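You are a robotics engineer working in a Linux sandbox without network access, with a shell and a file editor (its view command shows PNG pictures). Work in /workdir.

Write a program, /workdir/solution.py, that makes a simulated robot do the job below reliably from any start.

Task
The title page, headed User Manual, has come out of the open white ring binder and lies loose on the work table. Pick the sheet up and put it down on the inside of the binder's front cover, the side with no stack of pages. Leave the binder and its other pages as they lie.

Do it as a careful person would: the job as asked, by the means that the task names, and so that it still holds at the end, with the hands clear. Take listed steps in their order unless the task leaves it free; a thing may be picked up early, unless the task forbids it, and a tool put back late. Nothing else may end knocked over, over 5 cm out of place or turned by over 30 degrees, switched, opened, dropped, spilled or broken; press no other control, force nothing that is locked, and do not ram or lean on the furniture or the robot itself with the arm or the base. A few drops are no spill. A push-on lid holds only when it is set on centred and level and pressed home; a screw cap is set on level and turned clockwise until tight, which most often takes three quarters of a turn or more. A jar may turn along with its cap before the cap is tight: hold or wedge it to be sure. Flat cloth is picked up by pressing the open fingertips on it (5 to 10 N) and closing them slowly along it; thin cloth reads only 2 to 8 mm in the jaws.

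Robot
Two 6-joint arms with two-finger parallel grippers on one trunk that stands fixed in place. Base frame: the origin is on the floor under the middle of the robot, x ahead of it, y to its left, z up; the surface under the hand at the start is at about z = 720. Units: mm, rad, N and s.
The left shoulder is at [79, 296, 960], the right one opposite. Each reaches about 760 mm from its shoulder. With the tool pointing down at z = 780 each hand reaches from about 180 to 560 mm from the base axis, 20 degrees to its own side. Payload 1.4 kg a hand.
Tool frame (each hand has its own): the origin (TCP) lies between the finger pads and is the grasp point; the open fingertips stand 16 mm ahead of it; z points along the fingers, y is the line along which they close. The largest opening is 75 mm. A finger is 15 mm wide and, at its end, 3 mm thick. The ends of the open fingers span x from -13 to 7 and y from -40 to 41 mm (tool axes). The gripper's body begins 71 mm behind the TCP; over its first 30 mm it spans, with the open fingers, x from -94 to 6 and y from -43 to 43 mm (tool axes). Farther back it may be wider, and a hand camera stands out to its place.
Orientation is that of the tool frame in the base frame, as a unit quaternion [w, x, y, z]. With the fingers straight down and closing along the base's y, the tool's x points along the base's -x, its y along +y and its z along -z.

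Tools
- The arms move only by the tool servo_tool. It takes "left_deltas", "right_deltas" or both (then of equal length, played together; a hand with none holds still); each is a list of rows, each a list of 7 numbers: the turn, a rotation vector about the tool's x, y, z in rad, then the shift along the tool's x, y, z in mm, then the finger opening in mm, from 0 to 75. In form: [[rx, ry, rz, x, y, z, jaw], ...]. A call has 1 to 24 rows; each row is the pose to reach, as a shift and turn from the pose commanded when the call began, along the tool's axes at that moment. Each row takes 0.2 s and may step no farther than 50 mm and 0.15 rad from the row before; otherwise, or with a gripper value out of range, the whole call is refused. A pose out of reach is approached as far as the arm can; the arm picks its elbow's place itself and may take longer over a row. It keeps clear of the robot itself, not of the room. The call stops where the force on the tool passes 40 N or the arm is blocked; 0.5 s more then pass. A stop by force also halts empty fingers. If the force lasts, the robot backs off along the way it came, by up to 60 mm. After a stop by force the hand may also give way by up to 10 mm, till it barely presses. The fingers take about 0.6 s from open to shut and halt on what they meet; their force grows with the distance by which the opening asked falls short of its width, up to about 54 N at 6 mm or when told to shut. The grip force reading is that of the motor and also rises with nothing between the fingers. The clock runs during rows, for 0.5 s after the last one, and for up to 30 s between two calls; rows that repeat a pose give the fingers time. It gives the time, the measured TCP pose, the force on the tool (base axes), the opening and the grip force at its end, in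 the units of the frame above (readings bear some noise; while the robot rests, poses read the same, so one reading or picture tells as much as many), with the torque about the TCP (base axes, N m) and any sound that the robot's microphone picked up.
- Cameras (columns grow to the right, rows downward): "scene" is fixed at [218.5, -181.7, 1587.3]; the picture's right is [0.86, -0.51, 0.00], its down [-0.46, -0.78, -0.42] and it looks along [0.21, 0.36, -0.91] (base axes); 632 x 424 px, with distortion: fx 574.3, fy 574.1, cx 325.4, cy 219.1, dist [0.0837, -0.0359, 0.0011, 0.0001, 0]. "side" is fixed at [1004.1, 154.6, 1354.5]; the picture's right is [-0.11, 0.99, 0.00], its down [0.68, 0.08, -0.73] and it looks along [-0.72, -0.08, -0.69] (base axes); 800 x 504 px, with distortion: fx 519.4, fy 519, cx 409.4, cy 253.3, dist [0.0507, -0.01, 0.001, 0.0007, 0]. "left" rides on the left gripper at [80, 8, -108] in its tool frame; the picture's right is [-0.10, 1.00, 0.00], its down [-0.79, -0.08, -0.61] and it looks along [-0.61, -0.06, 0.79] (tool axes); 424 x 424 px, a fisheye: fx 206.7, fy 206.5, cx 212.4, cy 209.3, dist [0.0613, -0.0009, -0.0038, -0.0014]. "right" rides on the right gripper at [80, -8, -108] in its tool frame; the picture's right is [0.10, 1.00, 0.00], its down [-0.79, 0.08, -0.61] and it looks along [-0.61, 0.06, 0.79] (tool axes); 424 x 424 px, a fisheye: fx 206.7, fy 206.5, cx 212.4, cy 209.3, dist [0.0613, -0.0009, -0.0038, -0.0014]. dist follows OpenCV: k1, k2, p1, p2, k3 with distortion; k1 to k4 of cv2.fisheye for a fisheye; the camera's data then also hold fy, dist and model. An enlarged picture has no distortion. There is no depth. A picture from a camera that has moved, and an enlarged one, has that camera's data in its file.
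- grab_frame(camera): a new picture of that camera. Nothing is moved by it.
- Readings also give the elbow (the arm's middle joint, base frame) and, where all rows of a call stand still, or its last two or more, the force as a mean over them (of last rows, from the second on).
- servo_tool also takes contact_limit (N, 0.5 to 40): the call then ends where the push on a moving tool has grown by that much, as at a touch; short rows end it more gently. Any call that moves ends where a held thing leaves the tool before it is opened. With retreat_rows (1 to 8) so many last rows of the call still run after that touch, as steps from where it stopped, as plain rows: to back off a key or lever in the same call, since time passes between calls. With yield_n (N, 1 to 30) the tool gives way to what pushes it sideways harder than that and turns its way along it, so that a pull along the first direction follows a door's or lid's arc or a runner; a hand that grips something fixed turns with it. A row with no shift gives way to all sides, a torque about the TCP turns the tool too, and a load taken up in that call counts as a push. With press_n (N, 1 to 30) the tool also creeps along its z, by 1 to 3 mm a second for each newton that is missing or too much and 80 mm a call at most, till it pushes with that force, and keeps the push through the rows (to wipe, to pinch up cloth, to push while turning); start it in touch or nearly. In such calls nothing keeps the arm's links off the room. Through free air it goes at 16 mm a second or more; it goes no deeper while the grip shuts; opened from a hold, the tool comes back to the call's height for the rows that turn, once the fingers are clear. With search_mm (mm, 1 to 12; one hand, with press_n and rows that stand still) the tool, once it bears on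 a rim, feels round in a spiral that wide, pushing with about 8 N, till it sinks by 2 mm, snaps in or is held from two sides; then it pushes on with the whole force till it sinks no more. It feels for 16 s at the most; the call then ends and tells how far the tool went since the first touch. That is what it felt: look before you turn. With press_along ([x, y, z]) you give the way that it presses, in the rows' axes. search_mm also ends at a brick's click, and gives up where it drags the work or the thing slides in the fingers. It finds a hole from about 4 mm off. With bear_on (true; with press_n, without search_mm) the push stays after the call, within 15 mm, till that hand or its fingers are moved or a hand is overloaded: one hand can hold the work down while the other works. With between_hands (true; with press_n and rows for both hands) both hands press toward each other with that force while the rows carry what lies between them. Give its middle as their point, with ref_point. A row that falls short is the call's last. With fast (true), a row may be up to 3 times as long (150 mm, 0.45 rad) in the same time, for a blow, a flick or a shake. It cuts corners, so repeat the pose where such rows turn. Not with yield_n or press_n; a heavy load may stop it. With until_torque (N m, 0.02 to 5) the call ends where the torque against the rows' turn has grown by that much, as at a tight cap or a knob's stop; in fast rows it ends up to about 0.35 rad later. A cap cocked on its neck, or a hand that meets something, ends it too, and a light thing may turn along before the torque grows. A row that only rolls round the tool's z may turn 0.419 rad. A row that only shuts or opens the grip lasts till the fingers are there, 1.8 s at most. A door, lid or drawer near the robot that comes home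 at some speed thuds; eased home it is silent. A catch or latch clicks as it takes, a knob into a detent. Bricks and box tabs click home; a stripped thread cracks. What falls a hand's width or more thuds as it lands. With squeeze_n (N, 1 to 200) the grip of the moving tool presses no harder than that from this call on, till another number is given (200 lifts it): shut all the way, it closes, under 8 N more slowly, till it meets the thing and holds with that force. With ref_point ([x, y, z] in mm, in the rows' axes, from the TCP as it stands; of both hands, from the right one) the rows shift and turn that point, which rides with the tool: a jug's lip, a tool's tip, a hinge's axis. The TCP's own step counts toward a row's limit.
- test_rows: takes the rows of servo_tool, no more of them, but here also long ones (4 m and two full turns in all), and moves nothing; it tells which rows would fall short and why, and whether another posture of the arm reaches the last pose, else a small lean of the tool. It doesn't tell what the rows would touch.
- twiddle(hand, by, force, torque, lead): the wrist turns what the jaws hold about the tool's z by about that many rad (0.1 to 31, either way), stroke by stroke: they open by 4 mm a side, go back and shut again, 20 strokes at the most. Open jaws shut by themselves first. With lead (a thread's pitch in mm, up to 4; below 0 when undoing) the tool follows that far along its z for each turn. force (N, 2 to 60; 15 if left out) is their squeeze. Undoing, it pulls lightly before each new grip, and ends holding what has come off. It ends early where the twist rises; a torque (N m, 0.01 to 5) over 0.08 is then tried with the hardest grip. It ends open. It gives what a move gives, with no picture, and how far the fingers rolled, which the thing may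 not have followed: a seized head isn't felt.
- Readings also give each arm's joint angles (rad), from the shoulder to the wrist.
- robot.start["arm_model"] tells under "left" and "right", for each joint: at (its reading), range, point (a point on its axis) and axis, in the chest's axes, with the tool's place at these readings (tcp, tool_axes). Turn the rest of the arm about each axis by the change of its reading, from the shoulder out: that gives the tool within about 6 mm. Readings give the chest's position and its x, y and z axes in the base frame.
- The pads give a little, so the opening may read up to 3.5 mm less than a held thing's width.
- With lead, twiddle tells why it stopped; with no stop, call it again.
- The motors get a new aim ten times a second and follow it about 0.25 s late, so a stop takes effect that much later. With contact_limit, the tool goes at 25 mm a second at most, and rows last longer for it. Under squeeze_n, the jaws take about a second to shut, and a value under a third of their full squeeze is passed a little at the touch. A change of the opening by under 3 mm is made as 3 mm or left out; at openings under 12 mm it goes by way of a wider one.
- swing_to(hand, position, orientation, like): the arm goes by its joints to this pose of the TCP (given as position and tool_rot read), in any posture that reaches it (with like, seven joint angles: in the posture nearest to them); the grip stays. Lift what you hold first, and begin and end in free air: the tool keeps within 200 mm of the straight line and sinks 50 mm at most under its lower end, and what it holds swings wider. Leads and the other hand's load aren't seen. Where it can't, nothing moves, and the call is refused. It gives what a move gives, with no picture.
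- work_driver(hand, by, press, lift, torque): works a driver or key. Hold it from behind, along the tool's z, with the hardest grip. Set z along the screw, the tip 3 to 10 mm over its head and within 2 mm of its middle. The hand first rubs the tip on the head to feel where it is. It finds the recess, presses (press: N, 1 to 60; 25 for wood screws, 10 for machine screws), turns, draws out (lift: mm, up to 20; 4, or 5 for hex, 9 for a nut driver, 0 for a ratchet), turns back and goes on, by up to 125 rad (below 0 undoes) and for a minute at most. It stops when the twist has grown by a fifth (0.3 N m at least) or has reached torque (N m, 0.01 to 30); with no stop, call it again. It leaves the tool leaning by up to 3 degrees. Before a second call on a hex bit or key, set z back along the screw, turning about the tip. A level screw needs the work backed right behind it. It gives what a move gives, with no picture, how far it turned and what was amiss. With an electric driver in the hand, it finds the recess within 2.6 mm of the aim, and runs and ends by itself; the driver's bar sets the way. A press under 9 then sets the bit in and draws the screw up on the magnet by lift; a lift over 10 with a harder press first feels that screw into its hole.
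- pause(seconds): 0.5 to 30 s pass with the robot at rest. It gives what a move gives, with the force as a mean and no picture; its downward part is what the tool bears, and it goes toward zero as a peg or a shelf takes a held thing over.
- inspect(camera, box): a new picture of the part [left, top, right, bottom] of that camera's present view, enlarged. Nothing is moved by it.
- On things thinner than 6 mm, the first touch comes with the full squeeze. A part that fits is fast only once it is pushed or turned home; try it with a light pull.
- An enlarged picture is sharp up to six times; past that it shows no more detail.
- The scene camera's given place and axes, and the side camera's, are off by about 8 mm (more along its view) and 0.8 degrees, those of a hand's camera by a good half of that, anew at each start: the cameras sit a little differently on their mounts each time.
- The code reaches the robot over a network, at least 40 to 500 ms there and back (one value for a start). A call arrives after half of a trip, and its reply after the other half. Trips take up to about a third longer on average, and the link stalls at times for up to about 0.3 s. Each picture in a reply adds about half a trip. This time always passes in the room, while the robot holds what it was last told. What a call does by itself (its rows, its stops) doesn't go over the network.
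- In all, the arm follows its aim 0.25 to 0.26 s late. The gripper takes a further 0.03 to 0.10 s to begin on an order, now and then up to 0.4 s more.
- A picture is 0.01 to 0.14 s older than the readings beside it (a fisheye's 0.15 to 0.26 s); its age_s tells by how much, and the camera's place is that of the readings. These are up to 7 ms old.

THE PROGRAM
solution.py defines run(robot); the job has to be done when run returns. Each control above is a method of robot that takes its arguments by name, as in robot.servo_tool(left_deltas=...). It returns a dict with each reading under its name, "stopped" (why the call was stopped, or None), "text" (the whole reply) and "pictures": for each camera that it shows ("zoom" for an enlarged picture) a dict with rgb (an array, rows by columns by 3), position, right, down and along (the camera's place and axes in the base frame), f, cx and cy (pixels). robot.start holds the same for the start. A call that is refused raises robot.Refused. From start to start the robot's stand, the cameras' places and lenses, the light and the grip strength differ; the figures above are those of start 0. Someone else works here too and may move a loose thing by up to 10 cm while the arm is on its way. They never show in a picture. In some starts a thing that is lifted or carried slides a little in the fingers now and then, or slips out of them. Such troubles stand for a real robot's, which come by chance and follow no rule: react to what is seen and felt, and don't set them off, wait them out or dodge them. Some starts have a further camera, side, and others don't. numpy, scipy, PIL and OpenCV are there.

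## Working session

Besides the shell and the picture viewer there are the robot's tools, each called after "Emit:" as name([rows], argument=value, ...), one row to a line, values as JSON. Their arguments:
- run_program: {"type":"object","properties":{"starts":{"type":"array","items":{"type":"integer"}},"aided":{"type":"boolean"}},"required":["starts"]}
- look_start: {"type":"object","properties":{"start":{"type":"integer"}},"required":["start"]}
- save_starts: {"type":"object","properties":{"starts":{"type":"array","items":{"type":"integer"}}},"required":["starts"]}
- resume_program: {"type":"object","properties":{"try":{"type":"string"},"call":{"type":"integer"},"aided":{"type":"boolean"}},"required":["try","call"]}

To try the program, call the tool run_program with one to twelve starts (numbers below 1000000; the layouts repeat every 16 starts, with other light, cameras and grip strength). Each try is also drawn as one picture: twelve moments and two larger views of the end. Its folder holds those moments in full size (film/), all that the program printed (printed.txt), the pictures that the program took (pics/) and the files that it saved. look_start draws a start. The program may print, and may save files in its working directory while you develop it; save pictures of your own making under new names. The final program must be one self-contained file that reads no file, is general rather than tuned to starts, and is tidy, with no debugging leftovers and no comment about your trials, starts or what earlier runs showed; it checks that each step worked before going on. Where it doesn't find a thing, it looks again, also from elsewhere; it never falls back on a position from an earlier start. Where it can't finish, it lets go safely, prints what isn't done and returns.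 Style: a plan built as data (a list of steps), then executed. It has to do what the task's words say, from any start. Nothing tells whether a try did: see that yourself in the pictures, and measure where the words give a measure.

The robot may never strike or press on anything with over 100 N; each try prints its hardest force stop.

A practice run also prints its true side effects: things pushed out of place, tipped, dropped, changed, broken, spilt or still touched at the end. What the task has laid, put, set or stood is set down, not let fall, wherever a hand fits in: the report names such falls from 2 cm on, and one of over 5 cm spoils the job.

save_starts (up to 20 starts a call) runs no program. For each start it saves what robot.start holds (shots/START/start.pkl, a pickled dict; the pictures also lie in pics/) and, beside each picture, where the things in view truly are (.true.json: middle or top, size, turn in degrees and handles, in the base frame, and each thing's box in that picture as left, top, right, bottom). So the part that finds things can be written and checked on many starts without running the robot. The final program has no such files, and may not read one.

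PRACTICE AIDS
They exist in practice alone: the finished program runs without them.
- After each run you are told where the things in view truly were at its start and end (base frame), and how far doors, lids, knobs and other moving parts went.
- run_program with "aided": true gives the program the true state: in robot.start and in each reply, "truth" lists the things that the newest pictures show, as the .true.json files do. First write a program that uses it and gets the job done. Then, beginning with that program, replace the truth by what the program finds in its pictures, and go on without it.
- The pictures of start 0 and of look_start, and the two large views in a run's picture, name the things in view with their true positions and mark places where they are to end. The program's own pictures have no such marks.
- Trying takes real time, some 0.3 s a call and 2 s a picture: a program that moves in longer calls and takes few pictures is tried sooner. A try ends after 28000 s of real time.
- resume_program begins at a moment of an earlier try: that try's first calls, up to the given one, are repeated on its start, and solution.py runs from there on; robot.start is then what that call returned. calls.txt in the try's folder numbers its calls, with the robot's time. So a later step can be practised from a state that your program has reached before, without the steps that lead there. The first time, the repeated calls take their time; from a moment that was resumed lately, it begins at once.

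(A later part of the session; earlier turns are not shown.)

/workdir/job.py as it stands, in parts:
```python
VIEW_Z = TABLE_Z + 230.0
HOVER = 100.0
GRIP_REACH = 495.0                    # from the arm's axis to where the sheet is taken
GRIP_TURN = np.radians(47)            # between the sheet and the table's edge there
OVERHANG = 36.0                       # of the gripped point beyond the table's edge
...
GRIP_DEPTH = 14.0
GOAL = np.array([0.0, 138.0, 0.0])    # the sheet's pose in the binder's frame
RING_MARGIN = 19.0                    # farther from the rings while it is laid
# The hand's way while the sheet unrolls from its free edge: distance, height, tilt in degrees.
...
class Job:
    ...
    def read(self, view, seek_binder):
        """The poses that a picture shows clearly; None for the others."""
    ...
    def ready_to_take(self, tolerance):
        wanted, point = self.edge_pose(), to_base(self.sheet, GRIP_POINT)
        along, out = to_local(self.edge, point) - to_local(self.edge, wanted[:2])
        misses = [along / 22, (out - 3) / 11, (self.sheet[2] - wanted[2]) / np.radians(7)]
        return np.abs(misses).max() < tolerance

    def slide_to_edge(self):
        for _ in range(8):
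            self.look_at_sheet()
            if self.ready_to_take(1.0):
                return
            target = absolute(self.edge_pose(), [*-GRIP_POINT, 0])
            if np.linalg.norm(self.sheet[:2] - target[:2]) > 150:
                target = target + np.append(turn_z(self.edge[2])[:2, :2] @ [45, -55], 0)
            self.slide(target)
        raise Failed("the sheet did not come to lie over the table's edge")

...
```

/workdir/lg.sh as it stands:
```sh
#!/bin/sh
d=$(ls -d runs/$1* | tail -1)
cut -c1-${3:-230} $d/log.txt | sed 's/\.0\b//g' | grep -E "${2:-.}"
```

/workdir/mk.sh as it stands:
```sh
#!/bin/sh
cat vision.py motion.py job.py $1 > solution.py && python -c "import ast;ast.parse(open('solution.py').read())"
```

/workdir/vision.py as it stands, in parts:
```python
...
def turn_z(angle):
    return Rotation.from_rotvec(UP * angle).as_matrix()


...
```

```bash
cd /workdir && ./lg.sh 014_start0 . 215
```

```text
  park_right_hand t=2.2 aim=[250, -420, 980] off=[-2, -2, 2] F=[1, 0, -1] gap=74.9 S=(702 110 6) z=[720, 720, 720, 720] top=721 open=1   
  park_right_hand t=3.1 aim=[321, 231, 974] off=[0, 0, 0] F=[0, -0, -0] gap=74.9 S=(702 110 6) z=[720, 720, 720, 720] top=721 open=1   
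  view_toward t=4.8 aim=[409, 85, 950] off=[-1, 2, 4] F=[-10, 7, -5] gap=0 S=(702 110 6) z=[720, 720, 720, 720] top=721 open=1   
  view_toward t=5.7 aim=[409, 85, 950] off=[-0, 1, 4] F=[-5, 4, -2] gap=0 S=(702 110 6) z=[720, 720, 720, 720] top=721 open=1   
LOOK 1 survey B=(354 -65 5.6) S=(702 104 5.9) rel=(364 135 0.4) E=None [[0.86, 0.99], [0.84, 1]] err [-1.7, 0.3] 0.7 | dB (4 -9 -0) dS (1 -6 -0) truerel (366 131 0.4)
  view_toward t=12.4 aim=[450, 328, 950] off=[-0, 1, 4] F=[3, -1, 1] gap=0 S=(702 110 6) z=[720, 720, 720, 720] top=721 open=1   
  view_toward t=13.3 aim=[450, 328, 950] off=[-0, 1, 4] F=[-2, 1, 1] gap=0 S=(702 110 6) z=[720, 720, 720, 720] top=721 open=1   
LOOK 2 survey B=(357 -59 5.8) S=(706 109 6) rel=(364 132 0.2) E=(530 476 -1.1) [[0.43, 1], [0.82, 1]] err [-2.2, -1.1] 3.3 | dB  dS (4 -1 -0) truerel 
  view_toward t=17.8 aim=[515, 165, 950] off=[-1, 2, 4] F=[-7, 2, -3] gap=0 S=(702 110 6) z=[720, 720, 720, 720] top=721 open=1   
  view_toward t=18.7 aim=[515, 165, 950] off=[-1, 2, 4] F=[-6, 1, -1] gap=0 S=(702 110 6) z=[720, 720, 720, 720] top=721 open=1   
LOOK 3 look_at_sheet B=(358 -66 6.1) S=(706 105 6.4) rel=(364 133 0.3) E=(868 469 -0.6) [[0.52, 0.99], [0.89, 1]] err [-1.4, -0.3] 2.7 | dB (8 -10 0.5) dS (4 -5 0.4) truerel (366 131 0.4)
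  slide t=21.9 aim=[601, 150, 835] off=[-2, -2, 4] F=[-0, -0, -0] gap=0 S=(702 110 6) z=[720, 720, 720, 720] top=721 open=1   
LOOK 4 slide B=(361 -71 6.7) S=(707 106 7.1) rel=(365 135 0.4) E=None [[0.32, 0.98], [0.85, 0.99]] err [-1.2, 0.1] 3.2 | dB (11 -15 1.1) dS (6 -4 1.1) truerel (366 131 0.4)
  press t=25.4 aim=[603, 152, 760] off=[2, -3, 10] F=[-6, 2, 3] gap=0 S=(702 110 6) z=[720, 720, 720, 720] top=721 open=1   
  press t=27.5 aim=[599, 152, 720] off=[8, -4, 17] F=[-2, 1, 4] gap=0 S=(706 109 5.5) z=[720, 720, 720, 720] top=721 open=1   
  press t=28.4 aim=[599, 152, 715] off=[10, -5, 22] F=[-4, 1, 6] gap=0 S=(708 108 5.5) z=[720, 720, 720, 720] top=721 open=1   
  press t=29.3 aim=[599, 152, 710] off=[12, -5, 26] F=[-1, -1, 6] gap=0 S=(710 108 5.3) z=[720, 720, 720, 720] top=721 open=1   
  press t=30.1 aim=[599, 152, 705] off=[15, -6, 31] F=[-12, 2, 9] gap=0 S=(713 106 5.3) z=[720, 720, 720, 720] top=721 open=1   
  slide t=37.1 aim=[510, 338, 705] off=[40, -11, 29] F=[3, -2, 6] gap=0 S=(657 306 19) z=[720, 720, 720, 720] top=721 open=1   
  slide t=38 aim=[510, 338, 705] off=[40, -11, 29] F=[3, -2, 5] gap=0 S=(657 307 18.9) z=[720, 720, 720, 720] top=721 open=1   
  slide t=40.9 aim=[510, 338, 760] off=[-3, -4, -6] F=[2, -0, -3] gap=0 S=(617 325 24.3) z=[720, 720, 720, 720] top=721 open=1   
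  rise t=42.6 aim=[510, 338, 820] off=[-4, -4, -8] F=[-1, -0, -3] gap=0 S=(617 325 24.3) z=[720, 720, 720, 720] top=721 open=1   
  view_toward t=44.1 aim=[493, 353, 950] off=[-2, -1, 1] F=[-11, -2, -4] gap=0 S=(617 325 24.3) z=[720, 720, 720, 720] top=721 open=1   
  view_toward t=45 aim=[493, 353, 950] off=[-2, -1, 1] F=[-7, -2, -3] gap=0 S=(617 325 24.3) z=[720, 720, 720, 720] top=721 open=1   
LOOK 5 look_at_sheet B=(360 -60 6.1) S=(621 324 24.8) rel=(300 354 18.8) E=(699 476 -0.7) [[0.47, 1], [0.83, 0.99]] err [-1.7, -1] 4.5 | dB  dS (4 -1 0.6) truerel 
  slide t=48.6 aim=[619, 315, 835] off=[-1, 1, 5] F=[-10, -0, 1] gap=0 S=(617 325 24.3) z=[720, 720, 720, 720] top=721 open=1   
LOOK 6 slide B=(425 -32 14.2) S=(624 319 24.9) rel=(278 291 10.7) E=(820 470 -0.4) [[0.1, 0.5], [0.73, 0.99]] err [-1.4, -0.6] 4.6 | dB  dS (7 -6 0.6) truerel 
  press t=52.4 aim=[621, 314, 760] off=[2, 1, 9] F=[-5, 1, 2] gap=0 S=(617 325 24.3) z=[720, 720, 720, 720] top=721 open=1   
  press t=54.5 aim=[617, 314, 721] off=[8, 1, 16] F=[-1, 2, 4] gap=0 S=(621 325 24.5) z=[720, 720, 720, 720] top=721 open=1   
  press t=55.4 aim=[617, 314, 716] off=[10, 1, 20] F=[-6, -0, 6] gap=0 S=(622 325 24.6) z=[720, 720, 720, 720] top=721 open=1   
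  press t=56.2 aim=[617, 314, 711] off=[12, 1, 25] F=[-14, -1, 6] gap=0 S=(625 325 24.6) z=[720, 720, 720, 720] top=721 open=1   
  slide t=59.3 aim=[574, 418, 711] off=[31, -8, 25] F=[6, -1, 5] gap=0 S=(601 412 41.4) z=[720, 720, 720, 693] top=721 open=1   
  slide t=60.2 aim=[574, 418, 711] off=[31, -8, 25] F=[5, -1, 4] gap=0 S=(601 412 41.3) z=[720, 720, 720, 692] top=722 open=1   
  slide t=62.9 aim=[574, 418, 760] off=[-4, -4, -10] F=[-1, -1, -3] gap=0 S=(569 417 45.1) z=[720, 720, 720, 686] top=722 open=1   
  rise t=64.6 aim=[574, 418, 820] off=[-4, -4, -11] F=[0, 0, -1] gap=0 S=(569 417 45.1) z=[720, 720, 720, 686] top=722 open=1   
  view_toward t=66.3 aim=[471, 403, 950] off=[1, -1, -5] F=[4, 1, -0] gap=0 S=(569 417 45.1) z=[720, 720, 720, 686] top=722 open=1   
  view_toward t=67.2 aim=[471, 403, 950] off=[1, -1, -5] F=[2, 1, -1] gap=0 S=(569 417 45.1) z=[720, 720, 720, 686] top=722 open=1   
LOOK 7 look_at_sheet B=(360 -60 5.9) S=(574 415 45.8) rel=(262 450 39.9) E=(489 477 -0.6) [[0.41, 1], [0.85, 0.95]] err [-2.2, -1.6] 3.1 | dB  dS (6 -2 0.7) truerel 
  slide t=70.5 aim=[577, 407, 835] off=[-1, -0, 5] F=[3, 0, 1] gap=0 S=(569 417 45.1) z=[720, 720, 720, 686] top=722 open=1   
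LOOK 8 slide B=(401 39 4.8) S=(574 416 46.3) rel=(204 361 41.5) E=None [[0.08, 0.44], [0.74, 0.93]] err [-1.3, -0.2] 5.9 | dB  dS (6 -1 1.3) truerel 
  press t=74.8 aim=[578, 407, 760] off=[1, 1, 8] F=[-4, -1, 1] gap=0 S=(569 417 45.1) z=[720, 720, 720, 686] top=722 open=1   
  press t=76.8 aim=[576, 406, 722] off=[5, 1, 14] F=[-5, -0, 5] gap=0 S=(570 417 45.3) z=[720, 720, 720, 686] top=722 open=1   
  slide t=78.3 aim=[577, 419, 722] off=[6, -5, 14] F=[-11, -4, 5] gap=0 S=(572 420 45.9) z=[720, 720, 720, 683] top=722 open=1   
  slide t=79.2 aim=[577, 419, 722] off=[6, -5, 14] F=[-6, -2, 5] gap=0 S=(572 420 45.9) z=[720, 720, 720, 683] top=722 open=1   
  slide t=81.5 aim=[577, 419, 760] off=[-3, -4, -10] F=[8, 1, -4] gap=0 S=(566 421 46) z=[720, 720, 720, 682] top=722 open=1   
  rise t=83 aim=[577, 419, 820] off=[-4, -3, -12] F=[-8, -2, -2] gap=0 S=(566 421 46) z=[720, 720, 720, 682] top=722 open=1   
  view_toward t=84.7 aim=[472, 402, 950] off=[-0, -1, -8] F=[2, 1, -1] gap=0 S=(566 421 46) z=[720, 720, 720, 682] top=722 open=1   
  view_toward t=85.6 aim=[472, 402, 950] off=[-1, -1, -8] F=[1, 0, -1] gap=0 S=(566 421 46) z=[720, 720, 720, 682] top=722 open=1   
LOOK 9 look_at_sheet B=(359 -60 5.7) S=(572 418 46.4) rel=(260 455 40.7) E=(472 476 -1.2) [[0.41, 1], [0.86, 0.94]] err [-2.2, -1.6] 3 | dB  dS (6 -3 0.4) truerel 
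  slide t=88.9 aim=[575, 410, 835] off=[-1, -0, 3] F=[-12, -3, -1] gap=0 S=(566 421 46) z=[720, 720, 720, 682] top=722 open=1   
LOOK 10 slide B=(403 39 4.7) S=(571 420 47.1) rel=(198 366 42.4) E=None [[0.09, 0.45], [0.74, 0.91]] err [-1.4, -0.3] 5.5 | dB  dS (5 -1 1.1) truerel 
  press t=92.6 aim=[576, 410, 760] off=[3, 1, 8] F=[5, 2, 1] gap=0 S=(566 421 46) z=[720, 720, 720, 682] top=722 open=1   
  press t=94.6 aim=[573, 409, 722] off=[6, 2, 14] F=[0, 1, 4] gap=0 S=(568 421 46) z=[720, 720, 720, 682] top=722 open=1   
  press t=95.6 aim=[573, 409, 717] off=[7, 2, 19] F=[1, 0, 5] gap=0 S=(569 422 46.2) z=[720, 720, 720, 681] top=722 open=1   
  press t=96.5 aim=[573, 409, 712] off=[9, 3, 23] F=[-4, 1, 6] gap=0 S=(571 422 46.5) z=[720, 720, 720, 680] top=722 open=1   
  slide t=98 aim=[575, 417, 712] off=[11, -1, 23] F=[-7, -2, 7] gap=0 S=(576 423 46.5) z=[720, 720, 720, 679] top=722 open=1   
  slide t=98.9 aim=[575, 417, 712] off=[11, -1, 23] F=[-7, -3, 7] gap=0 S=(576 423 46.5) z=[720, 720, 720, 679] top=722 open=1   
  slide t=101.7 aim=[575, 417, 760] off=[-4, -3, -12] F=[5, 1, -2] gap=0 S=(562 421 46.1) z=[720, 720, 720, 682] top=722 open=1   
  rise t=103.2 aim=[575, 417, 820] off=[-4, -3, -11] F=[5, 0, -2] gap=0 S=(562 421 46.1) z=[720, 720, 720, 682] top=722 open=1   
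  view_toward t=104.8 aim=[472, 400, 950] off=[0, -0, -5] F=[11, 2, 2] gap=0 S=(562 421 46.1) z=[720, 720, 720, 682] top=722 open=1   
  view_toward t=105.7 aim=[472, 400, 950] off=[0, -0, -5] F=[6, 1, 2] gap=0 S=(562 421 46.1) z=[720, 720, 720, 682] top=722 open=1   
LOOK 11 look_at_sheet B=(360 -60 5.9) S=(567 419 46.8) rel=(255 455 40.9) E=(507 477 -0.6) [[0.42, 1], [0.87, 0.95]] err [-2.2, -1.6] 3.4 | dB  dS (6 -2 0.7) truerel 
  slide t=109.6 aim=[570, 411, 835] off=[-3, -1, 5] F=[4, 1, 1] gap=0 S=(562 421 46.1) z=[720, 720, 720, 682] top=722 open=1   
LOOK 12 slide B=(404 46 7.1) S=(567 420 47.3) rel=(208 351 40.2) E=None [[0.09, 0.44], [0.74, 0.92]] err [-1.2, 0.2] 6.1 | dB  dS (5 -0 1.2) truerel 
  press t=113.6 aim=[573, 412, 760] off=[3, 0, 10] F=[-2, -0, 2] gap=0 S=(562 421 46.1) z=[720, 720, 720, 682] top=722 open=1   
  press t=115.7 aim=[567, 411, 721] off=[8, 2, 16] F=[2, 0, 3] gap=0 S=(564 422 46.6) z=[720, 720, 720, 681] top=722 open=1   
  press t=116.6 aim=[567, 411, 716] off=[8, 1, 20] F=[-4, -1, 7] gap=0 S=(564 422 46.6) z=[720, 720, 720, 681] top=722 open=1   
  slide t=118.1 aim=[575, 419, 716] off=[9, -1, 20] F=[-7, -2, 5] gap=0 S=(574 424 47.1) z=[720, 720, 721, 676] top=722 open=1   
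  slide t=119 aim=[575, 419, 716] off=[9, -1, 20] F=[-7, -3, 6] gap=0 S=(574 424 47.1) z=[720, 720, 721, 677] top=722 open=1   
  slide t=121.5 aim=[575, 419, 760] off=[-2, -3, -8] F=[3, 1, -2] gap=0 S=(563 422 47.1) z=[720, 720, 720, 680] top=722 open=1   
  rise t=122.9 aim=[575, 419, 820] off=[-4, -3, -12] F=[1, -0, -4] gap=0 S=(563 422 47.1) z=[720, 720, 720, 679] top=722 open=1   
  view_toward t=124.6 aim=[472, 402, 950] off=[-0, 0, -6] F=[9, 1, 2] gap=0 S=(563 422 47.1) z=[720, 720, 720, 679] top=722 open=1   
  view_toward t=125.5 aim=[472, 402, 950] off=[-0, 0, -6] F=[5, 2, 0] gap=0 S=(563 422 47.1) z=[720, 720, 720, 679] top=722 open=1   
LOOK 13 look_at_sheet B=(360 -59 5.8) S=(569 421 47.8) rel=(256 456 42) E=(485 477 -0.6) [[0.41, 1], [0.87, 0.94]] err [-2, -1.5] 3.5 | dB  dS (6 -1 0.8) truerel 
  slide t=129.4 aim=[572, 413, 835] off=[-1, 1, 3] F=[6, 2, 2] gap=0 S=(563 422 47.1) z=[720, 720, 720, 679] top=722 open=1   
LOOK 14 slide B=(406 43 5.2) S=(570 421 48.3) rel=(198 362 43.1) E=None [[0.08, 0.45], [0.73, 0.9]] err [-1.7, -0.2] 5.5 | dB  dS (7 -1 1.3) truerel 
  press t=133.8 aim=[573, 412, 760] off=[2, 1, 8] F=[-0, 1, 2] gap=0 S=(563 422 47.1) z=[720, 720, 720, 679] top=722 open=1   
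  press t=135.9 aim=[570, 411, 722] off=[6, 2, 15] F=[6, 1, 2] gap=0 S=(566 422 47.3) z=[720, 720, 721, 679] top=722 open=1   
  press t=136.8 aim=[570, 411, 717] off=[8, 2, 19] F=[-1, -0, 4] gap=0 S=(568 422 47.3) z=[720, 720, 721, 678] top=722 open=1   
  press t=137.7 aim=[570, 411, 712] off=[10, 2, 24] F=[-2, 0, 6] gap=0 S=(570 423 47.5) z=[720, 720, 721, 677] top=722 open=1   
  slide t=139.2 aim=[576, 418, 712] off=[11, 0, 24] F=[-7, -2, 7] gap=0 S=(577 425 46.4) z=[720, 720, 721, 675] top=722 open=1   
  slide t=140 aim=[576, 418, 712] off=[11, 0, 24] F=[-7, -3, 6] gap=0 S=(577 425 46.3) z=[720, 720, 721, 675] top=722 open=1   
  slide t=142.7 aim=[576, 418, 760] off=[-4, -4, -11] F=[7, 2, -3] gap=0 S=(562 422 45.9) z=[720, 720, 720, 680] top=722 open=1   
  rise t=144.2 aim=[576, 418, 820] off=[-4, -2, -13] F=[-7, -3, -2] gap=0 S=(562 422 45.9) z=[720, 720, 720, 679] top=722 open=1   
  view_toward t=145.9 aim=[472, 402, 950] off=[-0, -1, -7] F=[-5, -1, -2] gap=0 S=(562 422 45.9) z=[720, 720, 720, 679] top=722 open=1   
  view_toward t=146.8 aim=[472, 402, 950] off=[-1, -1, -6] F=[-0, -0, -2] gap=0 S=(562 422 45.9) z=[720, 720, 720, 679] top=722 open=1   
LOOK 15 look_at_sheet B=(359 -60 5.8) S=(568 420 46.6) rel=(257 457 40.8) E=(478 476 -1.2) [[0.42, 1], [0.86, 0.94]] err [-2.1, -1.6] 3.6 | dB  dS (6 -2 0.7) truerel 
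  view_toward t=151.1 aim=[364, 71, 950] off=[-2, 2, 2] F=[-7, 6, -4] gap=0 S=(562 422 45.9) z=[720, 720, 720, 679] top=722 open=1   
  view_toward t=152 aim=[364, 71, 950] off=[-2, 1, 3] F=[-4, 3, -2] gap=0 S=(562 422 45.9) z=[720, 720, 720, 679] top=722 open=1   
LOOK 16 look_at_cover B=(351 -68 5.8) S=(556 416 46.7) rel=(253 461 40.9) E=None [[0.76, 0.99], [0.42, 1]] err [-2.1, 1.1] -2.1 | dB (1 -12 0.2) dS (-6 -6 0.8) truerel (258 455 40.3)
  view_toward t=156.7 aim=[470, 397, 950] off=[-0, -2, 2] F=[-2, -2, 0] gap=0 S=(562 422 45.9) z=[720, 720, 720, 679] top=722 open=1   
  view_toward t=157.6 aim=[470, 397, 950] off=[-0, -1, 2] F=[-5, -1, -3] gap=0 S=(562 422 45.9) z=[720, 720, 720, 679] top=722 open=1   
LOOK 17 look_at_sheet B=(360 -60 5.8) S=(568 421 46.7) rel=(256 457 40.9) E=(522 476 -0.8) [[0.43, 1], [0.88, 0.94]] err [-2.1, -1.6] 4.2 | dB  dS (6 -1 0.8) truerel 
  take t=162.8 aim=[456, 520, 834] off=[2, 2, 5] F=[0, 1, 2] gap=74.9 S=(562 422 45.9) z=[720, 720, 720, 679] top=722 open=1   
  take t=164.6 aim=[456, 520, 724] off=[0, 0, 2] F=[-3, -2, 4] gap=74.9 S=(562 422 45.9) z=[720, 720, 720, 679] top=722 open=1   
  take t=166.5 aim=[510, 497, 724] off=[-2, -1, 4] F=[-3, -2, 3] gap=74.9 S=(562 422 45.9) z=[720, 720, 720, 679] top=722 open=1   
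  settle t=167.4 aim=[512, 497, 720] off=[-2, -0, 3] F=[-2, -2, 3] gap=74.9 S=(562 422 45.9) z=[720, 720, 720, 679] top=722 open=1   
  take t=169.7 aim=[512, 497, 746] off=[-1, -1, -5] F=[2, 2, -4] gap=1.3 S=(568 420 47.7) z=[740, 720, 720, 745] top=749 open=1   
  take t=170.7 aim=[512, 497, 746] off=[-1, -1, -5] F=[2, 2, -3] gap=1.3 S=(568 420 47.7) z=[740, 720, 720, 745] top=749 open=1   
  lift t=174.8 aim=[479, 391, 975] off=[1, 1, -8] F=[3, 3, -0] gap=1.3 S=(465 391 38.4) z=[969, 754, 761, 973] top=974 open=0.14   
  carry t=178.9 aim=[357, 27, 965] off=[-0, -1, 4] F=[3, -2, 2] gap=1.3 S=(344 24 1.4) z=[967, 752, 762, 976] top=976 open=0.13   
  lay t=184.2 aim=[341, 183, 742] off=[-1, -1, 1] F=[-1, -1, 4] gap=1.3 S=(337 83 7.5) z=[743, 723, 723, 749] top=753 open=1   
  settle t=185.1 aim=[342, 182, 745] off=[-1, -0, -2] F=[0, -1, 0] gap=1.3 S=(337 83 7.5) z=[743, 723, 723, 749] top=753 open=1   
  let_go t=186.8 aim=[342, 182, 745] off=[-2, -1, -2] F=[-0, -1, -2] gap=15.8 S=(337 84 7.7) z=[735, 723, 723, 745] top=747 open=1   
  let_go t=188.9 aim=[340, 242, 753] off=[-2, -2, -4] F=[0, -1, -3] gap=15.8 S=(336 85 8.1) z=[723, 723, 723, 723] top=724 open=1   
  let_go t=190.4 aim=[349, 258, 830] off=[-4, -2, -4] F=[1, -1, -3] gap=15.8 S=(336 85 8.1) z=[723, 723, 723, 723] top=724 open=1   
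  view_toward t=193.4 aim=[364, 72, 950] off=[-1, 0, 2] F=[-7, 6, -2] gap=0 S=(336 85 8.1) z=[723, 723, 723, 723] top=724 open=1   
  view_toward t=194.3 aim=[364, 72, 950] off=[-1, -0, 2] F=[-4, 3, -2] gap=0 S=(336 85 8.1) z=[723, 723, 723, 723] top=724 open=1   
LOOK 18 look_at_cover B=(353 -67 5.6) S=(338 78 7.8) rel=(-1 145 2.1) E=None [[0.72, 0.99], [0.84, 1]] err [-1.8, 0.7] -0.6 | dB (3 -11 0) dS (2 -7 -0.4) truerel (0 141 2.5)
  slide t=198.4 aim=[336, 79, 839] off=[0, -0, -2] F=[5, -2, -0] gap=0 S=(336 85 8.1) z=[723, 723, 723, 723] top=724 open=1   
LOOK 19 slide B=(353 -67 5.9) S=(338 75 8.6) rel=(-0 143 2.6) E=None [[0.66, 0.97], [0.74, 0.98]] err [-1.5, 1] -0.5 | dB (3 -11 0.3) dS (2 -9 0.4) truerel (0 141 2.5)
  press t=202 aim=[336, 79, 764] off=[1, -1, 4] F=[-0, -0, 2] gap=0 S=(336 85 8.1) z=[723, 723, 723, 723] top=724 open=1   
  press t=203.9 aim=[335, 81, 730] off=[2, -3, 12] F=[-2, 2, 8] gap=0 S=(336 84 8) z=[723, 723, 723, 723] top=724 open=1   
  slide t=205.4 aim=[336, 74, 730] off=[-0, 2, 12] F=[-3, 3, 10] gap=0 S=(336 85 7.9) z=[723, 723, 723, 723] top=724 open=1   
  slide t=206.3 aim=[336, 74, 730] off=[-0, 2, 12] F=[-4, 4, 8] gap=0 S=(336 85 7.9) z=[723, 723, 723, 723] top=724 open=1   
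  trim t=207.4 aim=[338, 69, 730] off=[-1, 5, 12] F=[-3, 7, 8] gap=0 S=(338 82 6.7) z=[723, 723, 723, 723] top=724 open=1   
  trim t=208.5 aim=[339, 66, 730] off=[-1, 6, 12] F=[-3, 4, 9] gap=0 S=(338 82 6.6) z=[723, 723, 723, 723] top=724 open=1   
  trim t=209.3 aim=[336, 74, 730] off=[3, -0, 12] F=[2, -2, 7] gap=0 S=(338 81 6.5) z=[723, 723, 723, 723] top=724 open=1   
  slide t=211.4 aim=[336, 74, 764] off=[-1, 2, -4] F=[1, -2, -2] gap=0 S=(338 82 6.6) z=[723, 723, 723, 723] top=724 open=1   
  rise t=212.9 aim=[336, 74, 820] off=[-2, 3, -5] F=[-0, -0, -2] gap=0 S=(338 82 6.6) z=[723, 723, 723, 723] top=724 open=1   
  view_toward t=214.4 aim=[358, 65, 950] off=[-2, 0, 1] F=[-8, 6, -3] gap=0 S=(338 82 6.6) z=[723, 723, 723, 723] top=724 open=1   
  view_toward t=215.3 aim=[358, 65, 950] off=[-2, -1, 3] F=[-4, 3, -2] gap=0 S=(338 82 6.6) z=[723, 723, 723, 723] top=724 open=1   
LOOK 20 look_at_cover B=(354 -65 6) S=(341 75 6.5) rel=(2 141 0.5) E=None [[0.68, 0.98], [0.85, 0.99]] err [-1.6, 0.6] -1 | dB (4 -9 0.4) dS (3 -6 -0.1) truerel (2 138 1)
  withdraw t=219.8 aim=[330, 330, 970] off=[3, 0, -1] F=[4, -0, 2] gap=0 S=(338 82 6.6) z=[723, 723, 723, 723] top=724 open=1   
```

```bash
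cd /workdir && for i in 1 2 3; do echo == $i; ./lg.sh 014_start$i 'LOOK|take|lift|carry|lay|let_go|settle|trim|CUT' 200 | cut -c1-200; done
```

```text
== 1
LOOK 1 survey B=(302 -13 6) S=(651 158 5.9) rel=(365 134 -0.1) E=None [[0.78, 0.98], [0.97, 1]] err [0.7, -0.6] 6.4 | dB (2 -6 0.4) dS (-1 -2 -0.1) truerel (366 132 0.4)
LOOK 2 survey B=(305 -9 5.8) S=(653 159 6.1) rel=(363 132 0.3) E=(578 522 -0.9) [[0.38, 1], [0.77, 1]] err [-0.3, -0.3] 5.1 | dB (5 -2 0.2) dS (1 -1 0.2) truerel (366 132 0.4)
LOOK 3 look_at_sheet B=(306 -12 5.5) S=(654 155 5.9) rel=(363 133 0.3) E=(802 517 -1.3) [[0.47, 0.99], [0.84, 0.99]] err [0.4, -0.4] 6.5 | dB (6 -5 -0.1) dS (3 -5 -0.1) truerel (366 132 0.4)
LOOK 4 slide B=(308 -11 5.8) S=(658 155 6.2) rel=(365 129 0.4) E=None [[0.07, 1], [0.82, 0.99]] err [1, 0.8] 6.6 | dB (8 -4 0.2) dS (6 -5 0.2) truerel (366 132 0.4)
LOOK 5 look_at_sheet B=(307 -7 5.8) S=(591 401 29.5) rel=(324 377 23.7) E=(658 527 -1) [[0.36, 1], [0.84, 1]] err [0.2, -0] 8.9 | dB  dS (2 1 0.4) truerel 
LOOK 6 slide B=(345 -28 2.5) S=(598 399 29.3) rel=(271 415 26.9) E=(711 524 -0.7) [[0.03, 1], [0.75, 0.99]] err [0.3, 0.8] 7.1 | dB  dS (8 -1 0.2) truerel 
LOOK 7 look_at_sheet B=(307 -5 5.6) S=(545 470 44.9) rel=(283 449 39.4) E=(356 530 -0.3) [[0.31, 0.99], [0.82, 0.95]] err [-0.1, -0.8] 6.5 | dB  dS (5 1 0.4) truerel 
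LOOK 8 slide B=(402 69 14.9) S=(539 475 45.6) rel=(237 356 30.6) E=None [[0.09, 0.45], [0.74, 0.91]] err [1.3, 2.4] 9.9 | dB  dS (-2 6 1.1) truerel 
LOOK 9 look_at_sheet B=(306 -7 5.5) S=(538 473 46.7) rel=(277 455 41.1) E=(352 530 -0.9) [[0.31, 0.98], [0.84, 0.94]] err [-0.3, -0.5] 7.2 | dB  dS (3 1 0.7) truerel 
LOOK 10 look_at_cover B=(303 -12 5.6) S=(535 471 47) rel=(278 458 41.4) E=None [[0.78, 0.98], [0.6, 1]] err [0.7, -1.1] 5.5 | dB (3 -5 0) dS (0 -1 1) truerel (281 454 40.4)
LOOK 11 look_at_sheet B=(311 -8 5.8) S=(541 470 46.8) rel=(277 453 41) E=(352 526 -0.5) [[0.33, 0.98], [0.85, 0.93]] err [-1, -1.3] 4.6 | dB  dS (6 -1 0.8) truerel 
  take t=93 aim=[429, 569, 834] off=[0, -0, 1] F=[2, 5, -1] gap=75 S=(535 472 46) z=[720, 720, 720, 680] top=722 open=1   
  take t=94.8 aim=[429, 569, 724] off=[-1, 1, 4] F=[-1, -6, 4] gap=75 S=(535 472 46) z=[720, 720, 720, 680] top=722 open=1   
  settle t=95.5 aim=[430, 568, 720] off=[-0, 2, 3] F=[-2, -4, 2] gap=75 S=(535 472 46) z=[720, 720, 720, 680] top=722 open=1   
  take t=97.3 aim=[483, 545, 720] off=[0, 2, 5] F=[-0, 0, 1] gap=75 S=(535 472 46) z=[720, 720, 720, 680] top=722 open=1   
  take t=99.5 aim=[483, 545, 746] off=[-3, 1, -7] F=[1, 2, -2] gap=1.5 S=(537 468 45.8) z=[738, 720, 720, 736] top=743 open=1   
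  take t=100.4 aim=[483, 545, 746] off=[-3, 1, -7] F=[1, 2, -2] gap=1.5 S=(537 468 45.8) z=[738, 720, 720, 736] top=743 open=1   
  lift t=104.4 aim=[452, 439, 975] off=[3, 1, -3] F=[1, 0, -1] gap=1.5 S=(435 438 41.7) z=[986, 772, 767, 980] top=987 open=0.18   
  carry t=108.4 aim=[324, 84, 965] off=[1, -1, 4] F=[1, -1, 1] gap=1.5 S=(310 84 3.5) z=[984, 768, 767, 981] top=984 open=0.09   
  lay t=113.5 aim=[308, 240, 742] off=[0, 1, -1] F=[-0, -3, 2] gap=1.5 S=(302 148 4.4) z=[739, 723, 723, 744] top=748 open=1   
  settle t=114.3 aim=[309, 238, 747] off=[-2, 1, -5] F=[0, 1, -4] gap=1.5 S=(302 147 4.6) z=[741, 723, 723, 743] top=749 open=1   
  settle t=115.1 aim=[310, 237, 751] off=[-1, 2, -6] F=[1, 1, -3] gap=1.5 S=(304 147 4.4) z=[742, 723, 723, 749] top=752 open=1   
  let_go t=116.4 aim=[310, 237, 751] off=[-2, 0, -4] F=[-0, 1, -2] gap=16 S=(303 148 4.7) z=[738, 723, 723, 743] top=747 open=1   
  let_go t=118.4 aim=[309, 297, 759] off=[2, -0, 2] F=[-0, -4, 2] gap=16 S=(304 149 4.7) z=[723, 723, 723, 723] top=725 open=1   
  let_go t=119.8 aim=[318, 313, 836] off=[-1, -2, -3] F=[0, 0, -4] gap=16 S=(304 149 4.7) z=[723, 723, 723, 723] top=725 open=1   
LOOK 12 look_at_cover B=(302 -15 5.6) S=(304 143 5) rel=(17 157 -0.6) E=None [[0.73, 0.98], [0.89, 0.99]] err [0.1, -0.7] 4.6 | dB (2 -8 0) dS (0 -6 0.3) truerel (19 155 -0.9)
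LOOK 13 slide B=(305 -16 5.7) S=(306 141 5.4) rel=(17 157 -0.3) E=None [[0.67, 0.95], [0.76, 0.98]] err [0.5, 0.2] 5.3 | dB (5 -9 0.1) dS (3 -8 0.7) truerel (19 155 -0.9)
  trim t=135.5 aim=[275, 120, 731] off=[17, 5, 10] F=[4, 2, 9] gap=0 S=(296 133 5.5) z=[723, 723, 723, 723] top=725 open=1   
  trim t=136.5 aim=[268, 118, 731] off=[19, 3, 10] F=[4, 1, 8] gap=0 S=(293 128 5.7) z=[723, 723, 723, 723] top=725 open=1   
  trim t=137.5 aim=[266, 121, 731] off=[21, -0, 10] F=[4, 1, 9] gap=0 S=(293 128 5.6) z=[723, 723, 723, 723] top=725 open=1   
  trim t=138.4 aim=[264, 124, 731] off=[23, -3, 10] F=[4, 0, 8] gap=0 S=(293 128 5.6) z=[723, 723, 723, 723] top=725 open=1   
  trim t=139.2 aim=[283, 125, 731] off=[7, -2, 9] F=[-3, 4, 11] gap=0 S=(293 128 5.6) z=[723, 723, 723, 723] top=725 open=1   
LOOK 14 look_at_cover B=(303 -14 5.7) S=(291 124 5.3) rel=(1 139 -0.4) E=None [[0.71, 0.97], [0.81, 1]] err [0.5, -1.2] 3.9 | dB (3 -7 0.1) dS (2 -5 -0.1) truerel (2 137 -0.3)
== 2
LOOK 1 survey B=(351 34 5.5) S=(701 203 5.7) rel=(365 135 0.2) E=None [[0.76, 0.99], [1, 1]] err [-0.5, -0.5] -3.1 | dB (1 -9 -0.1) dS (-0 -7 -0.3) truerel (366 132 0.4)
LOOK 2 survey B=(354 40 5.3) S=(704 207 5.7) rel=(364 133 0.4) E=(604 574 -1.2) [[0.46, 0.99], [0.57, 1]] err [-0.4, -0.9] 0.4 | dB (4 -3 -0.3) dS (2 -3 -0.2) truerel (366 132 0.4)
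LOOK 3 look_at_sheet B=(353 38 5.4) S=(702 204 5.7) rel=(364 133 0.3) E=(836 568 -1.3) [[0.46, 0.99], [0.83, 1]] err [-0.4, -0.5] -0.5 | dB (3 -5 -0.2) dS (1 -6 -0.3) truerel (366 132 0.4)
LOOK 4 slide B=(355 31 5.8) S=(704 206 6.3) rel=(365 139 0.5) E=(952 569 -2.1) [[0.1, 1], [0.85, 0.99]] err [-0.4, -0] -0.1 | dB (5 -12 0.2) dS (2 -4 0.3) truerel (366 132 0.4)
LOOK 5 look_at_sheet B=(353 40 5.3) S=(557 458 40.6) rel=(242 397 35.3) E=(528 574 -1.4) [[0.38, 1], [0.83, 0.99]] err [-0.6, -0.9] -0.3 | dB  dS (2 -5 -0.2) truerel 
LOOK 6 slide B=(380 31 10.9) S=(558 459 40.8) rel=(256 387 29.9) E=(561 575 -1.8) [[0.04, 0.97], [0.74, 0.98]] err [-0.3, -0.2] -0.2 | dB  dS (3 -4 0) truerel 
LOOK 7 look_at_sheet B=(354 41 5.3) S=(511 516 44) rel=(200 459 38.7) E=(320 579 -1.8) [[0.35, 0.99], [0.83, 0.94]] err [-0.7, -1.5] -1.4 | dB  dS (4 -3 0.1) truerel 
LOOK 8 look_at_cover B=(352 35 5.3) S=(509 515 44.3) rel=(200 464 39.1) E=(920 568 -1) [[0.83, 0.99], [0.6, 1]] err [-0.6, -0.8] -2.2 | dB (2 -8 -0.3) dS (3 -4 0.4) truerel (202 459 38.3)
LOOK 9 look_at_sheet B=(355 40 5.5) S=(510 516 44.2) rel=(200 459 38.7) E=(322 579 -1.4) [[0.36, 0.99], [0.83, 0.94]] err [-0.7, -1.3] -0.9 | dB  dS (4 -4 0.3) truerel 
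  take t=78.8 aim=[403, 619, 834] off=[-0, -0, 2] F=[-2, -6, 1] gap=75 S=(506 520 43.9) z=[720, 720, 720, 685] top=722 open=1   
  take t=80.7 aim=[403, 619, 724] off=[-1, -0, 3] F=[-2, -6, 2] gap=75 S=(506 520 43.9) z=[720, 720, 720, 685] top=722 open=1   
  settle t=81.5 aim=[404, 620, 721] off=[-0, 2, 4] F=[-3, -10, 4] gap=75 S=(506 520 43.9) z=[720, 720, 720, 685] top=722 open=1   
  take t=83.4 aim=[456, 594, 721] off=[-3, -2, -6] F=[2, 6, -4] gap=75 S=(506 520 43.9) z=[720, 720, 720, 685] top=722 open=1   
  settle t=84.4 aim=[458, 596, 730] off=[-2, -1, -5] F=[2, 3, -3] gap=75 S=(506 520 43.9) z=[720, 720, 720, 685] top=722 open=1   
  take t=86.6 aim=[458, 596, 756] off=[-4, -3, -9] F=[3, 4, 0] gap=1.5 S=(509 516 44.2) z=[743, 720, 720, 743] top=751 open=1   
  take t=87.7 aim=[458, 596, 756] off=[-4, -4, -9] F=[1, 1, 0] gap=1.5 S=(509 516 44.2) z=[743, 720, 720, 743] top=751 open=1   
  lift t=91.7 aim=[420, 485, 975] off=[2, 1, -4] F=[4, 3, 1] gap=1.4 S=(410 480 34.9) z=[982, 766, 769, 982] top=983 open=0.12   
  carry t=95.5 aim=[359, 130, 965] off=[0, -1, 4] F=[2, 0, 2] gap=1.4 S=(345 132 -3.7) z=[979, 764, 767, 979] top=981 open=0.15   
  lay t=100.8 aim=[345, 285, 742] off=[-1, 1, -2] F=[-1, -3, 3] gap=1.4 S=(339 193 2.8) z=[729, 723, 723, 749] top=749 open=1   
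  settle t=101.6 aim=[346, 283, 748] off=[-3, 1, -6] F=[2, 2, -3] gap=1.4 S=(338 192 3) z=[730, 723, 723, 748] top=748 open=1   
  settle t=102.5 aim=[348, 284, 752] off=[-2, 1, -6] F=[0, -0, -1] gap=1.4 S=(341 194 3.1) z=[733, 723, 723, 753] top=753 open=1   
  let_go t=104 aim=[348, 284, 752] off=[-3, 0, -5] F=[-1, 2, -1] gap=16 S=(340 194 3.8) z=[735, 723, 723, 743] top=746 open=1   
  let_go t=106 aim=[347, 344, 760] off=[1, -1, 3] F=[0, -3, 2] gap=16 S=(340 195 4.1) z=[723, 723, 723, 723] top=727 open=1   
  let_go t=107.4 aim=[356, 360, 837] off=[-1, -4, -3] F=[1, -1, -3] gap=16 S=(340 195 4.1) z=[723, 723, 723, 723] top=727 open=1   
LOOK 10 look_at_cover B=(356 35 5.3) S=(346 190 3.7) rel=(4 154 -1.6) E=(946 576 -0.5) [[0.81, 0.99], [0.83, 0.98]] err [-0.6, -1.4] -2.3 | dB (6 -8 -0.3) dS (5 -5 -0.4) truerel (5 152 -1.5)
LOOK 11 slide B=(353 35 5.6) S=(342 189 4.1) rel=(4 154 -1.4) E=(960 569 -0.5) [[0.75, 0.97], [0.72, 0.97]] err [-0.6, -0.5] -1.9 | dB (3 -8 -0) dS (2 -6 0) truerel (5 152 -1.5)
  trim t=123.8 aim=[337, 167, 730] off=[7, 7, 10] F=[1, 3, 7] gap=0 S=(341 182 6.2) z=[723, 723, 723, 723] top=727 open=1   
  trim t=124.6 aim=[339, 175, 730] off=[6, 1, 10] F=[0, -1, 8] gap=0 S=(341 182 6.2) z=[723, 723, 723, 723] top=727 open=1   
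LOOK 12 look_at_cover B=(357 35 5.2) S=(345 176 5.5) rel=(1 142 0.3) E=(934 578 -0.6) [[0.82, 0.99], [0.81, 0.99]] err [-0.4, -1.7] -3.2 | dB (7 -8 0.6) dS (7 -5 -0.7) truerel (-1 139 1.6)
== 3
LOOK 1 survey B=(401 -10 9.5) S=(738 183 9.7) rel=(364 136 0.3) E=None [[0.77, 0.99], [1, 1]] err [1.4, -3.6] 2.3 | dB (1 -4 3.9) dS (-14 23 3.7) truerel (366 131 0.4)
LOOK 2 survey B=(422 -12 9.6) S=(759 179 9.8) rel=(364 132 0.2) E=(620 536 2.9) [[0.54, 1], [0.59, 1]] err [3, -1.9] 2.1 | dB (22 -6 4) dS (8 19 3.8) truerel (366 131 0.4)
LOOK 3 look_at_sheet B=(409 -13 8.1) S=(750 170 8.4) rel=(364 133 0.3) E=(854 537 1.3) [[0.49, 1], [0.84, 1]] err [3.5, -2.8] 6.1 | dB (9 -7 2.5) dS (-1 10 2.4) truerel (366 131 0.4)
LOOK 4 slide B=(412 -22 7.8) S=(754 168 8.3) rel=(364 142 0.5) E=(928 539 1.2) [[0.24, 1], [0.85, 0.99]] err [3.7, -2.2] 6.8 | dB (12 -16 2.2) dS (2 8 2.4) truerel (366 131 0.4)
LOOK 5 look_at_sheet B=(425 -14 9) S=(601 402 39.2) rel=(239 383 30.3) E=(671 534 2.2) [[0.45, 1], [0.82, 0.99]] err [3.4, -1.2] 4.4 | dB  dS (-1 3 3.3) truerel 
LOOK 6 slide B=(427 -18 9.2) S=(605 397 38.2) rel=(242 381 29) E=(728 530 1.4) [[0.03, 0.98], [0.73, 0.99]] err [3.9, -1] 5.4 | dB  dS (2 -2 2.3) truerel 
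LOOK 7 look_at_sheet B=(432 -14 9.4) S=(550 472 43.4) rel=(195 460 34) E=(360 521 2.5) [[0.4, 1], [0.81, 0.95]] err [2.9, -1.1] 3 | dB  dS (-1 1 4.1) truerel 
LOOK 8 look_at_cover B=(405 -11 9.5) S=(521 480 43.8) rel=(195 465 34.3) E=(991 567 2.9) [[0.84, 0.99], [0.54, 1]] err [1.7, -3.8] 2.2 | dB (5 -5 3.9) dS (-29 9 4.4) truerel (196 460 33.8)
LOOK 9 look_at_sheet B=(432 -13 9.3) S=(550 472 43.4) rel=(195 460 34.1) E=(377 523 2.7) [[0.41, 1], [0.82, 0.95]] err [3, -1.2] 3.4 | dB  dS (-1 2 4.1) truerel 
  take t=80.9 aim=[443, 577, 834] off=[2, -0, 4] F=[-3, -5, 3] gap=74.9 S=(550 471 39.4) z=[720, 720, 720, 687] top=722 open=1   
  take t=82.7 aim=[443, 577, 724] off=[0, -1, 3] F=[-3, -3, 3] gap=74.9 S=(550 471 39.4) z=[720, 720, 720, 687] top=722 open=1   
  settle t=83.6 aim=[443, 579, 721] off=[2, -1, 3] F=[-2, -5, 4] gap=74.9 S=(550 471 39.4) z=[720, 720, 720, 687] top=722 open=1   
  take t=85.4 aim=[496, 552, 721] off=[0, 2, 6] F=[-0, 1, -0] gap=74.9 S=(550 471 39.4) z=[720, 720, 720, 687] top=722 open=1   
  settle t=86.2 aim=[496, 549, 718] off=[2, 4, 7] F=[-1, -0, 2] gap=74.9 S=(550 471 39.4) z=[720, 720, 720, 687] top=722 open=1   
  settle t=87.1 aim=[494, 547, 717] off=[1, 4, 7] F=[-0, 2, 1] gap=74.9 S=(550 471 39.4) z=[720, 720, 720, 687] top=722 open=1   
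  take t=89.3 aim=[494, 547, 743] off=[-1, 2, -2] F=[2, 3, -3] gap=1.4 S=(550 473 39.8) z=[730, 720, 720, 735] top=739 open=1   
  take t=90.4 aim=[494, 547, 743] off=[-1, 1, -2] F=[1, 1, -2] gap=1.4 S=(550 473 39.8) z=[730, 720, 720, 735] top=739 open=1   
  lift t=94.6 aim=[459, 430, 975] off=[1, 1, -2] F=[-2, -0, -2] gap=1.4 S=(452 430 39.6) z=[993, 777, 768, 983] top=993 open=0.09   
  carry t=98.4 aim=[405, 84, 965] off=[-0, 1, 6] F=[4, -1, 3] gap=1.4 S=(403 83 7) z=[988, 774, 771, 987] top=988 open=0.09   
  lay t=103.7 aim=[379, 236, 740] off=[-0, 1, 0] F=[-1, 1, 4] gap=1.4 S=(386 141 5.6) z=[732, 723, 723, 740] top=742 open=1   
  settle t=104.5 aim=[379, 236, 746] off=[-0, 1, -5] F=[2, 0, -5] gap=1.4 S=(386 141 5.8) z=[733, 723, 723, 739] top=743 open=1   
  settle t=105.3 aim=[379, 236, 751] off=[-0, 1, -4] F=[1, -2, -7] gap=1.4 S=(386 142 5.6) z=[736, 723, 723, 747] top=748 open=1   
  let_go t=107 aim=[379, 236, 751] off=[-2, 0, -3] F=[-1, 0, -3] gap=16.1 S=(386 141 6.2) z=[734, 723, 723, 740] top=743 open=1   
  let_go t=109 aim=[374, 296, 759] off=[-1, -2, -3] F=[-0, -2, -2] gap=16.1 S=(386 142 6.5) z=[723, 723, 723, 723] top=727 open=1   
  let_go t=110.5 aim=[382, 313, 836] off=[-3, -2, -6] F=[2, 3, -4] gap=16.1 S=(386 142 6.5) z=[723, 723, 723, 723] top=727 open=1   
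LOOK 10 look_at_cover B=(404 -11 9.5) S=(378 139 10.3) rel=(-0 152 0.8) E=(990 563 0.4) [[0.84, 0.99], [0.79, 1]] err [1.7, -3.4] 3.4 | dB (4 -5 3.9) dS (-7 -3 3.8) truerel (-0 148 0.9)
LOOK 11 slide B=(403 -10 9.1) S=(379 139 10.2) rel=(-0 151 1.1) E=None [[0.74, 0.97], [0.73, 0.98]] err [1.9, -2.9] 3.8 | dB (3 -4 3.5) dS (-7 -3 3.7) truerel (-0 148 0.9)
  trim t=128 aim=[378, 119, 723] off=[3, 10, 13] F=[-6, 5, 9] gap=0 S=(391 132 6.6) z=[723, 723, 723, 723] top=727 open=1   
  trim t=129 aim=[376, 116, 723] off=[5, 9, 13] F=[-1, 4, 9] gap=0 S=(391 129 6.6) z=[723, 723, 723, 723] top=727 open=1   
  trim t=129.9 aim=[375, 127, 723] off=[7, 1, 13] F=[3, -1, 6] gap=0 S=(391 129 6.7) z=[723, 723, 723, 723] top=727 open=1   
LOOK 12 look_at_cover B=(404 -8 9.7) S=(381 130 10.3) rel=(0 140 0.6) E=None [[0.79, 0.99], [0.82, 0.99]] err [1.5, -3.4] 1.3 | dB (4 -2 4.1) dS (-6 -0 3.9) truerel (0 137 0.8)
```

View /workdir/runs/014_start2/film.png

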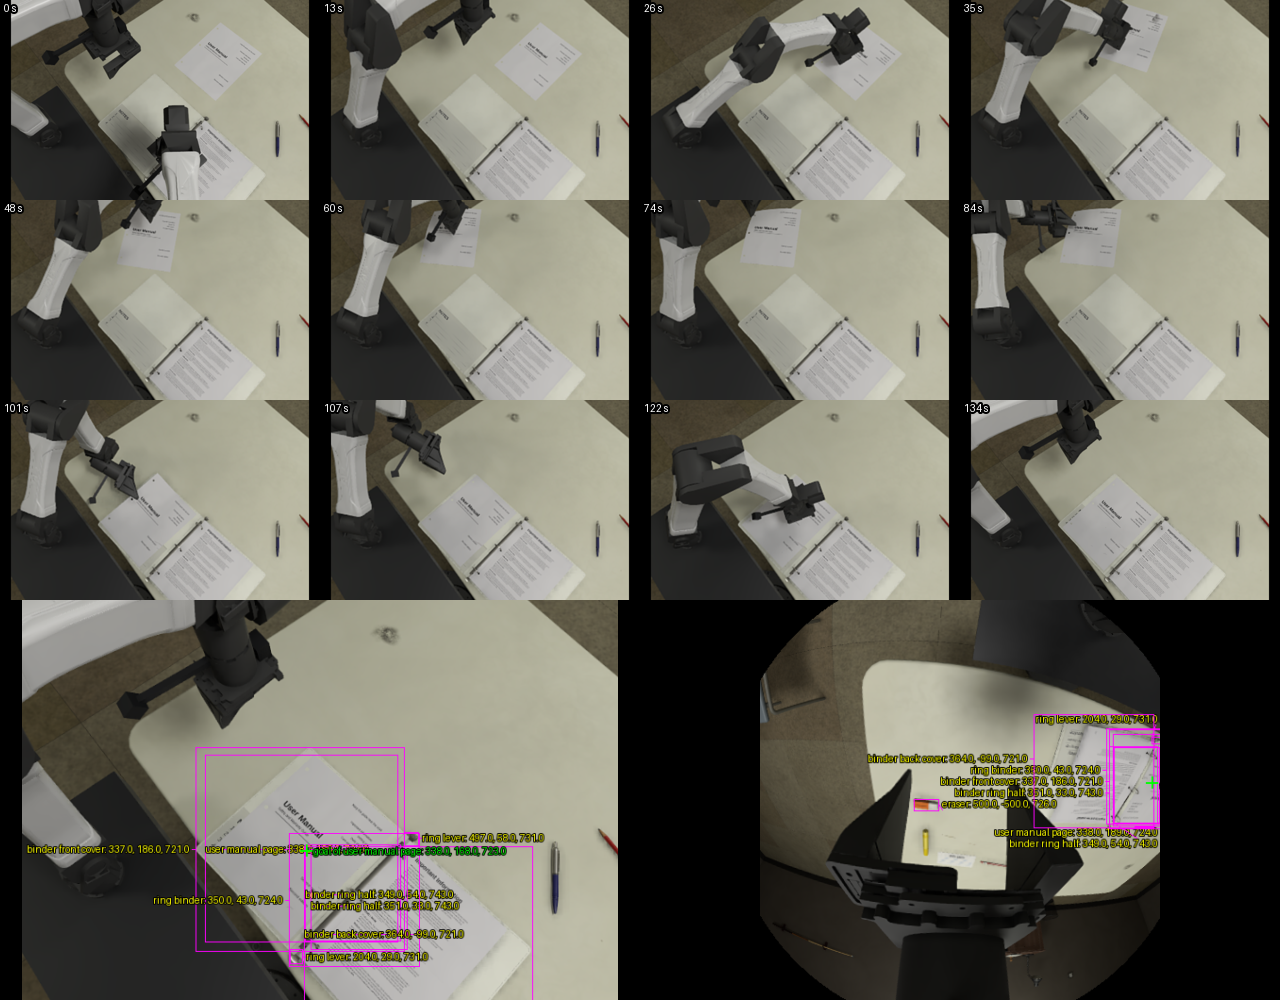

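```bash
cd /workdir && python - <<'E'
s=open('job.py').read()
def rep(a,b):
    global s
    assert s.count(a)==1,(s.count(a),a)
    s=s.replace(a,b)
rep('[0.0, 138.0, 0.0]','[0.0, 136.0, 0.0]')
rep('RING_MARGIN = 19.0','RING_MARGIN = 21.0')
rep('''            if np.linalg.norm(self.sheet[:2] - target[:2]) > 150:
                target = target + np.append(turn_z(self.edge[2])[:2, :2] @ [45, -55], 0)
''','''            way = target[:2] - self.sheet[:2]
            if np.linalg.norm(way) > 150:
                target[:2] += turn_z(self.edge[2])[:2, :2] @ [45, -55]
            else:
                target[:2] += SLIDE_LAG * way / max(np.linalg.norm(way), SLIDE_LAG)
''')
rep('''HOVER = 100.0
''','''HOVER = 100.0
SLIDE_LAG = 6.0                       # by which the joints' friction shortens a slide
''')
rep('(out - 3) / 11','(out - 2) / 12')
open('job.py','w').write(s)
E
./mk.sh debug.py
cat > sm.py <<'E'
import sys,re,glob
for d in sorted(glob.glob(f'runs/{sys.argv[1]}_*'),key=lambda x:int(x.split('start')[1])):
    L=open(d+'/log.txt').read().split('\n')
    slides=sum(1 for l in L if l.startswith('LOOK') and ' slide ' in l)
    tr=[re.search(r'truerel (\(.*\))',l).group(1) for l in L if re.search(r'truerel \(',l)]
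    tops=[re.search(r'top=(\d+)',l).group(1) for l in L if 'top=' in l]
    gaps=[re.search(r'gap=([\d.]+)',l).group(1) for l in L if re.match(r'  (take|lift|carry|lay) ',l)]
    lg=[re.search(r'S=(\(.*?\))',l).group(1) for l in L if l.startswith('  let_go') and 'S=' in l]
    print(d[5:],'slides',slides,'rel',tr[0],tr[-1],'top',tops[-1],'gaps',gaps[-4:],'CUT',sum('CUT' in l for l in L), open(d+'/printed.txt').read().replace('The title page lies on the inside of the front cover.','ok').strip().replace('\n',' | '))
E
```

```text
(no output)
```

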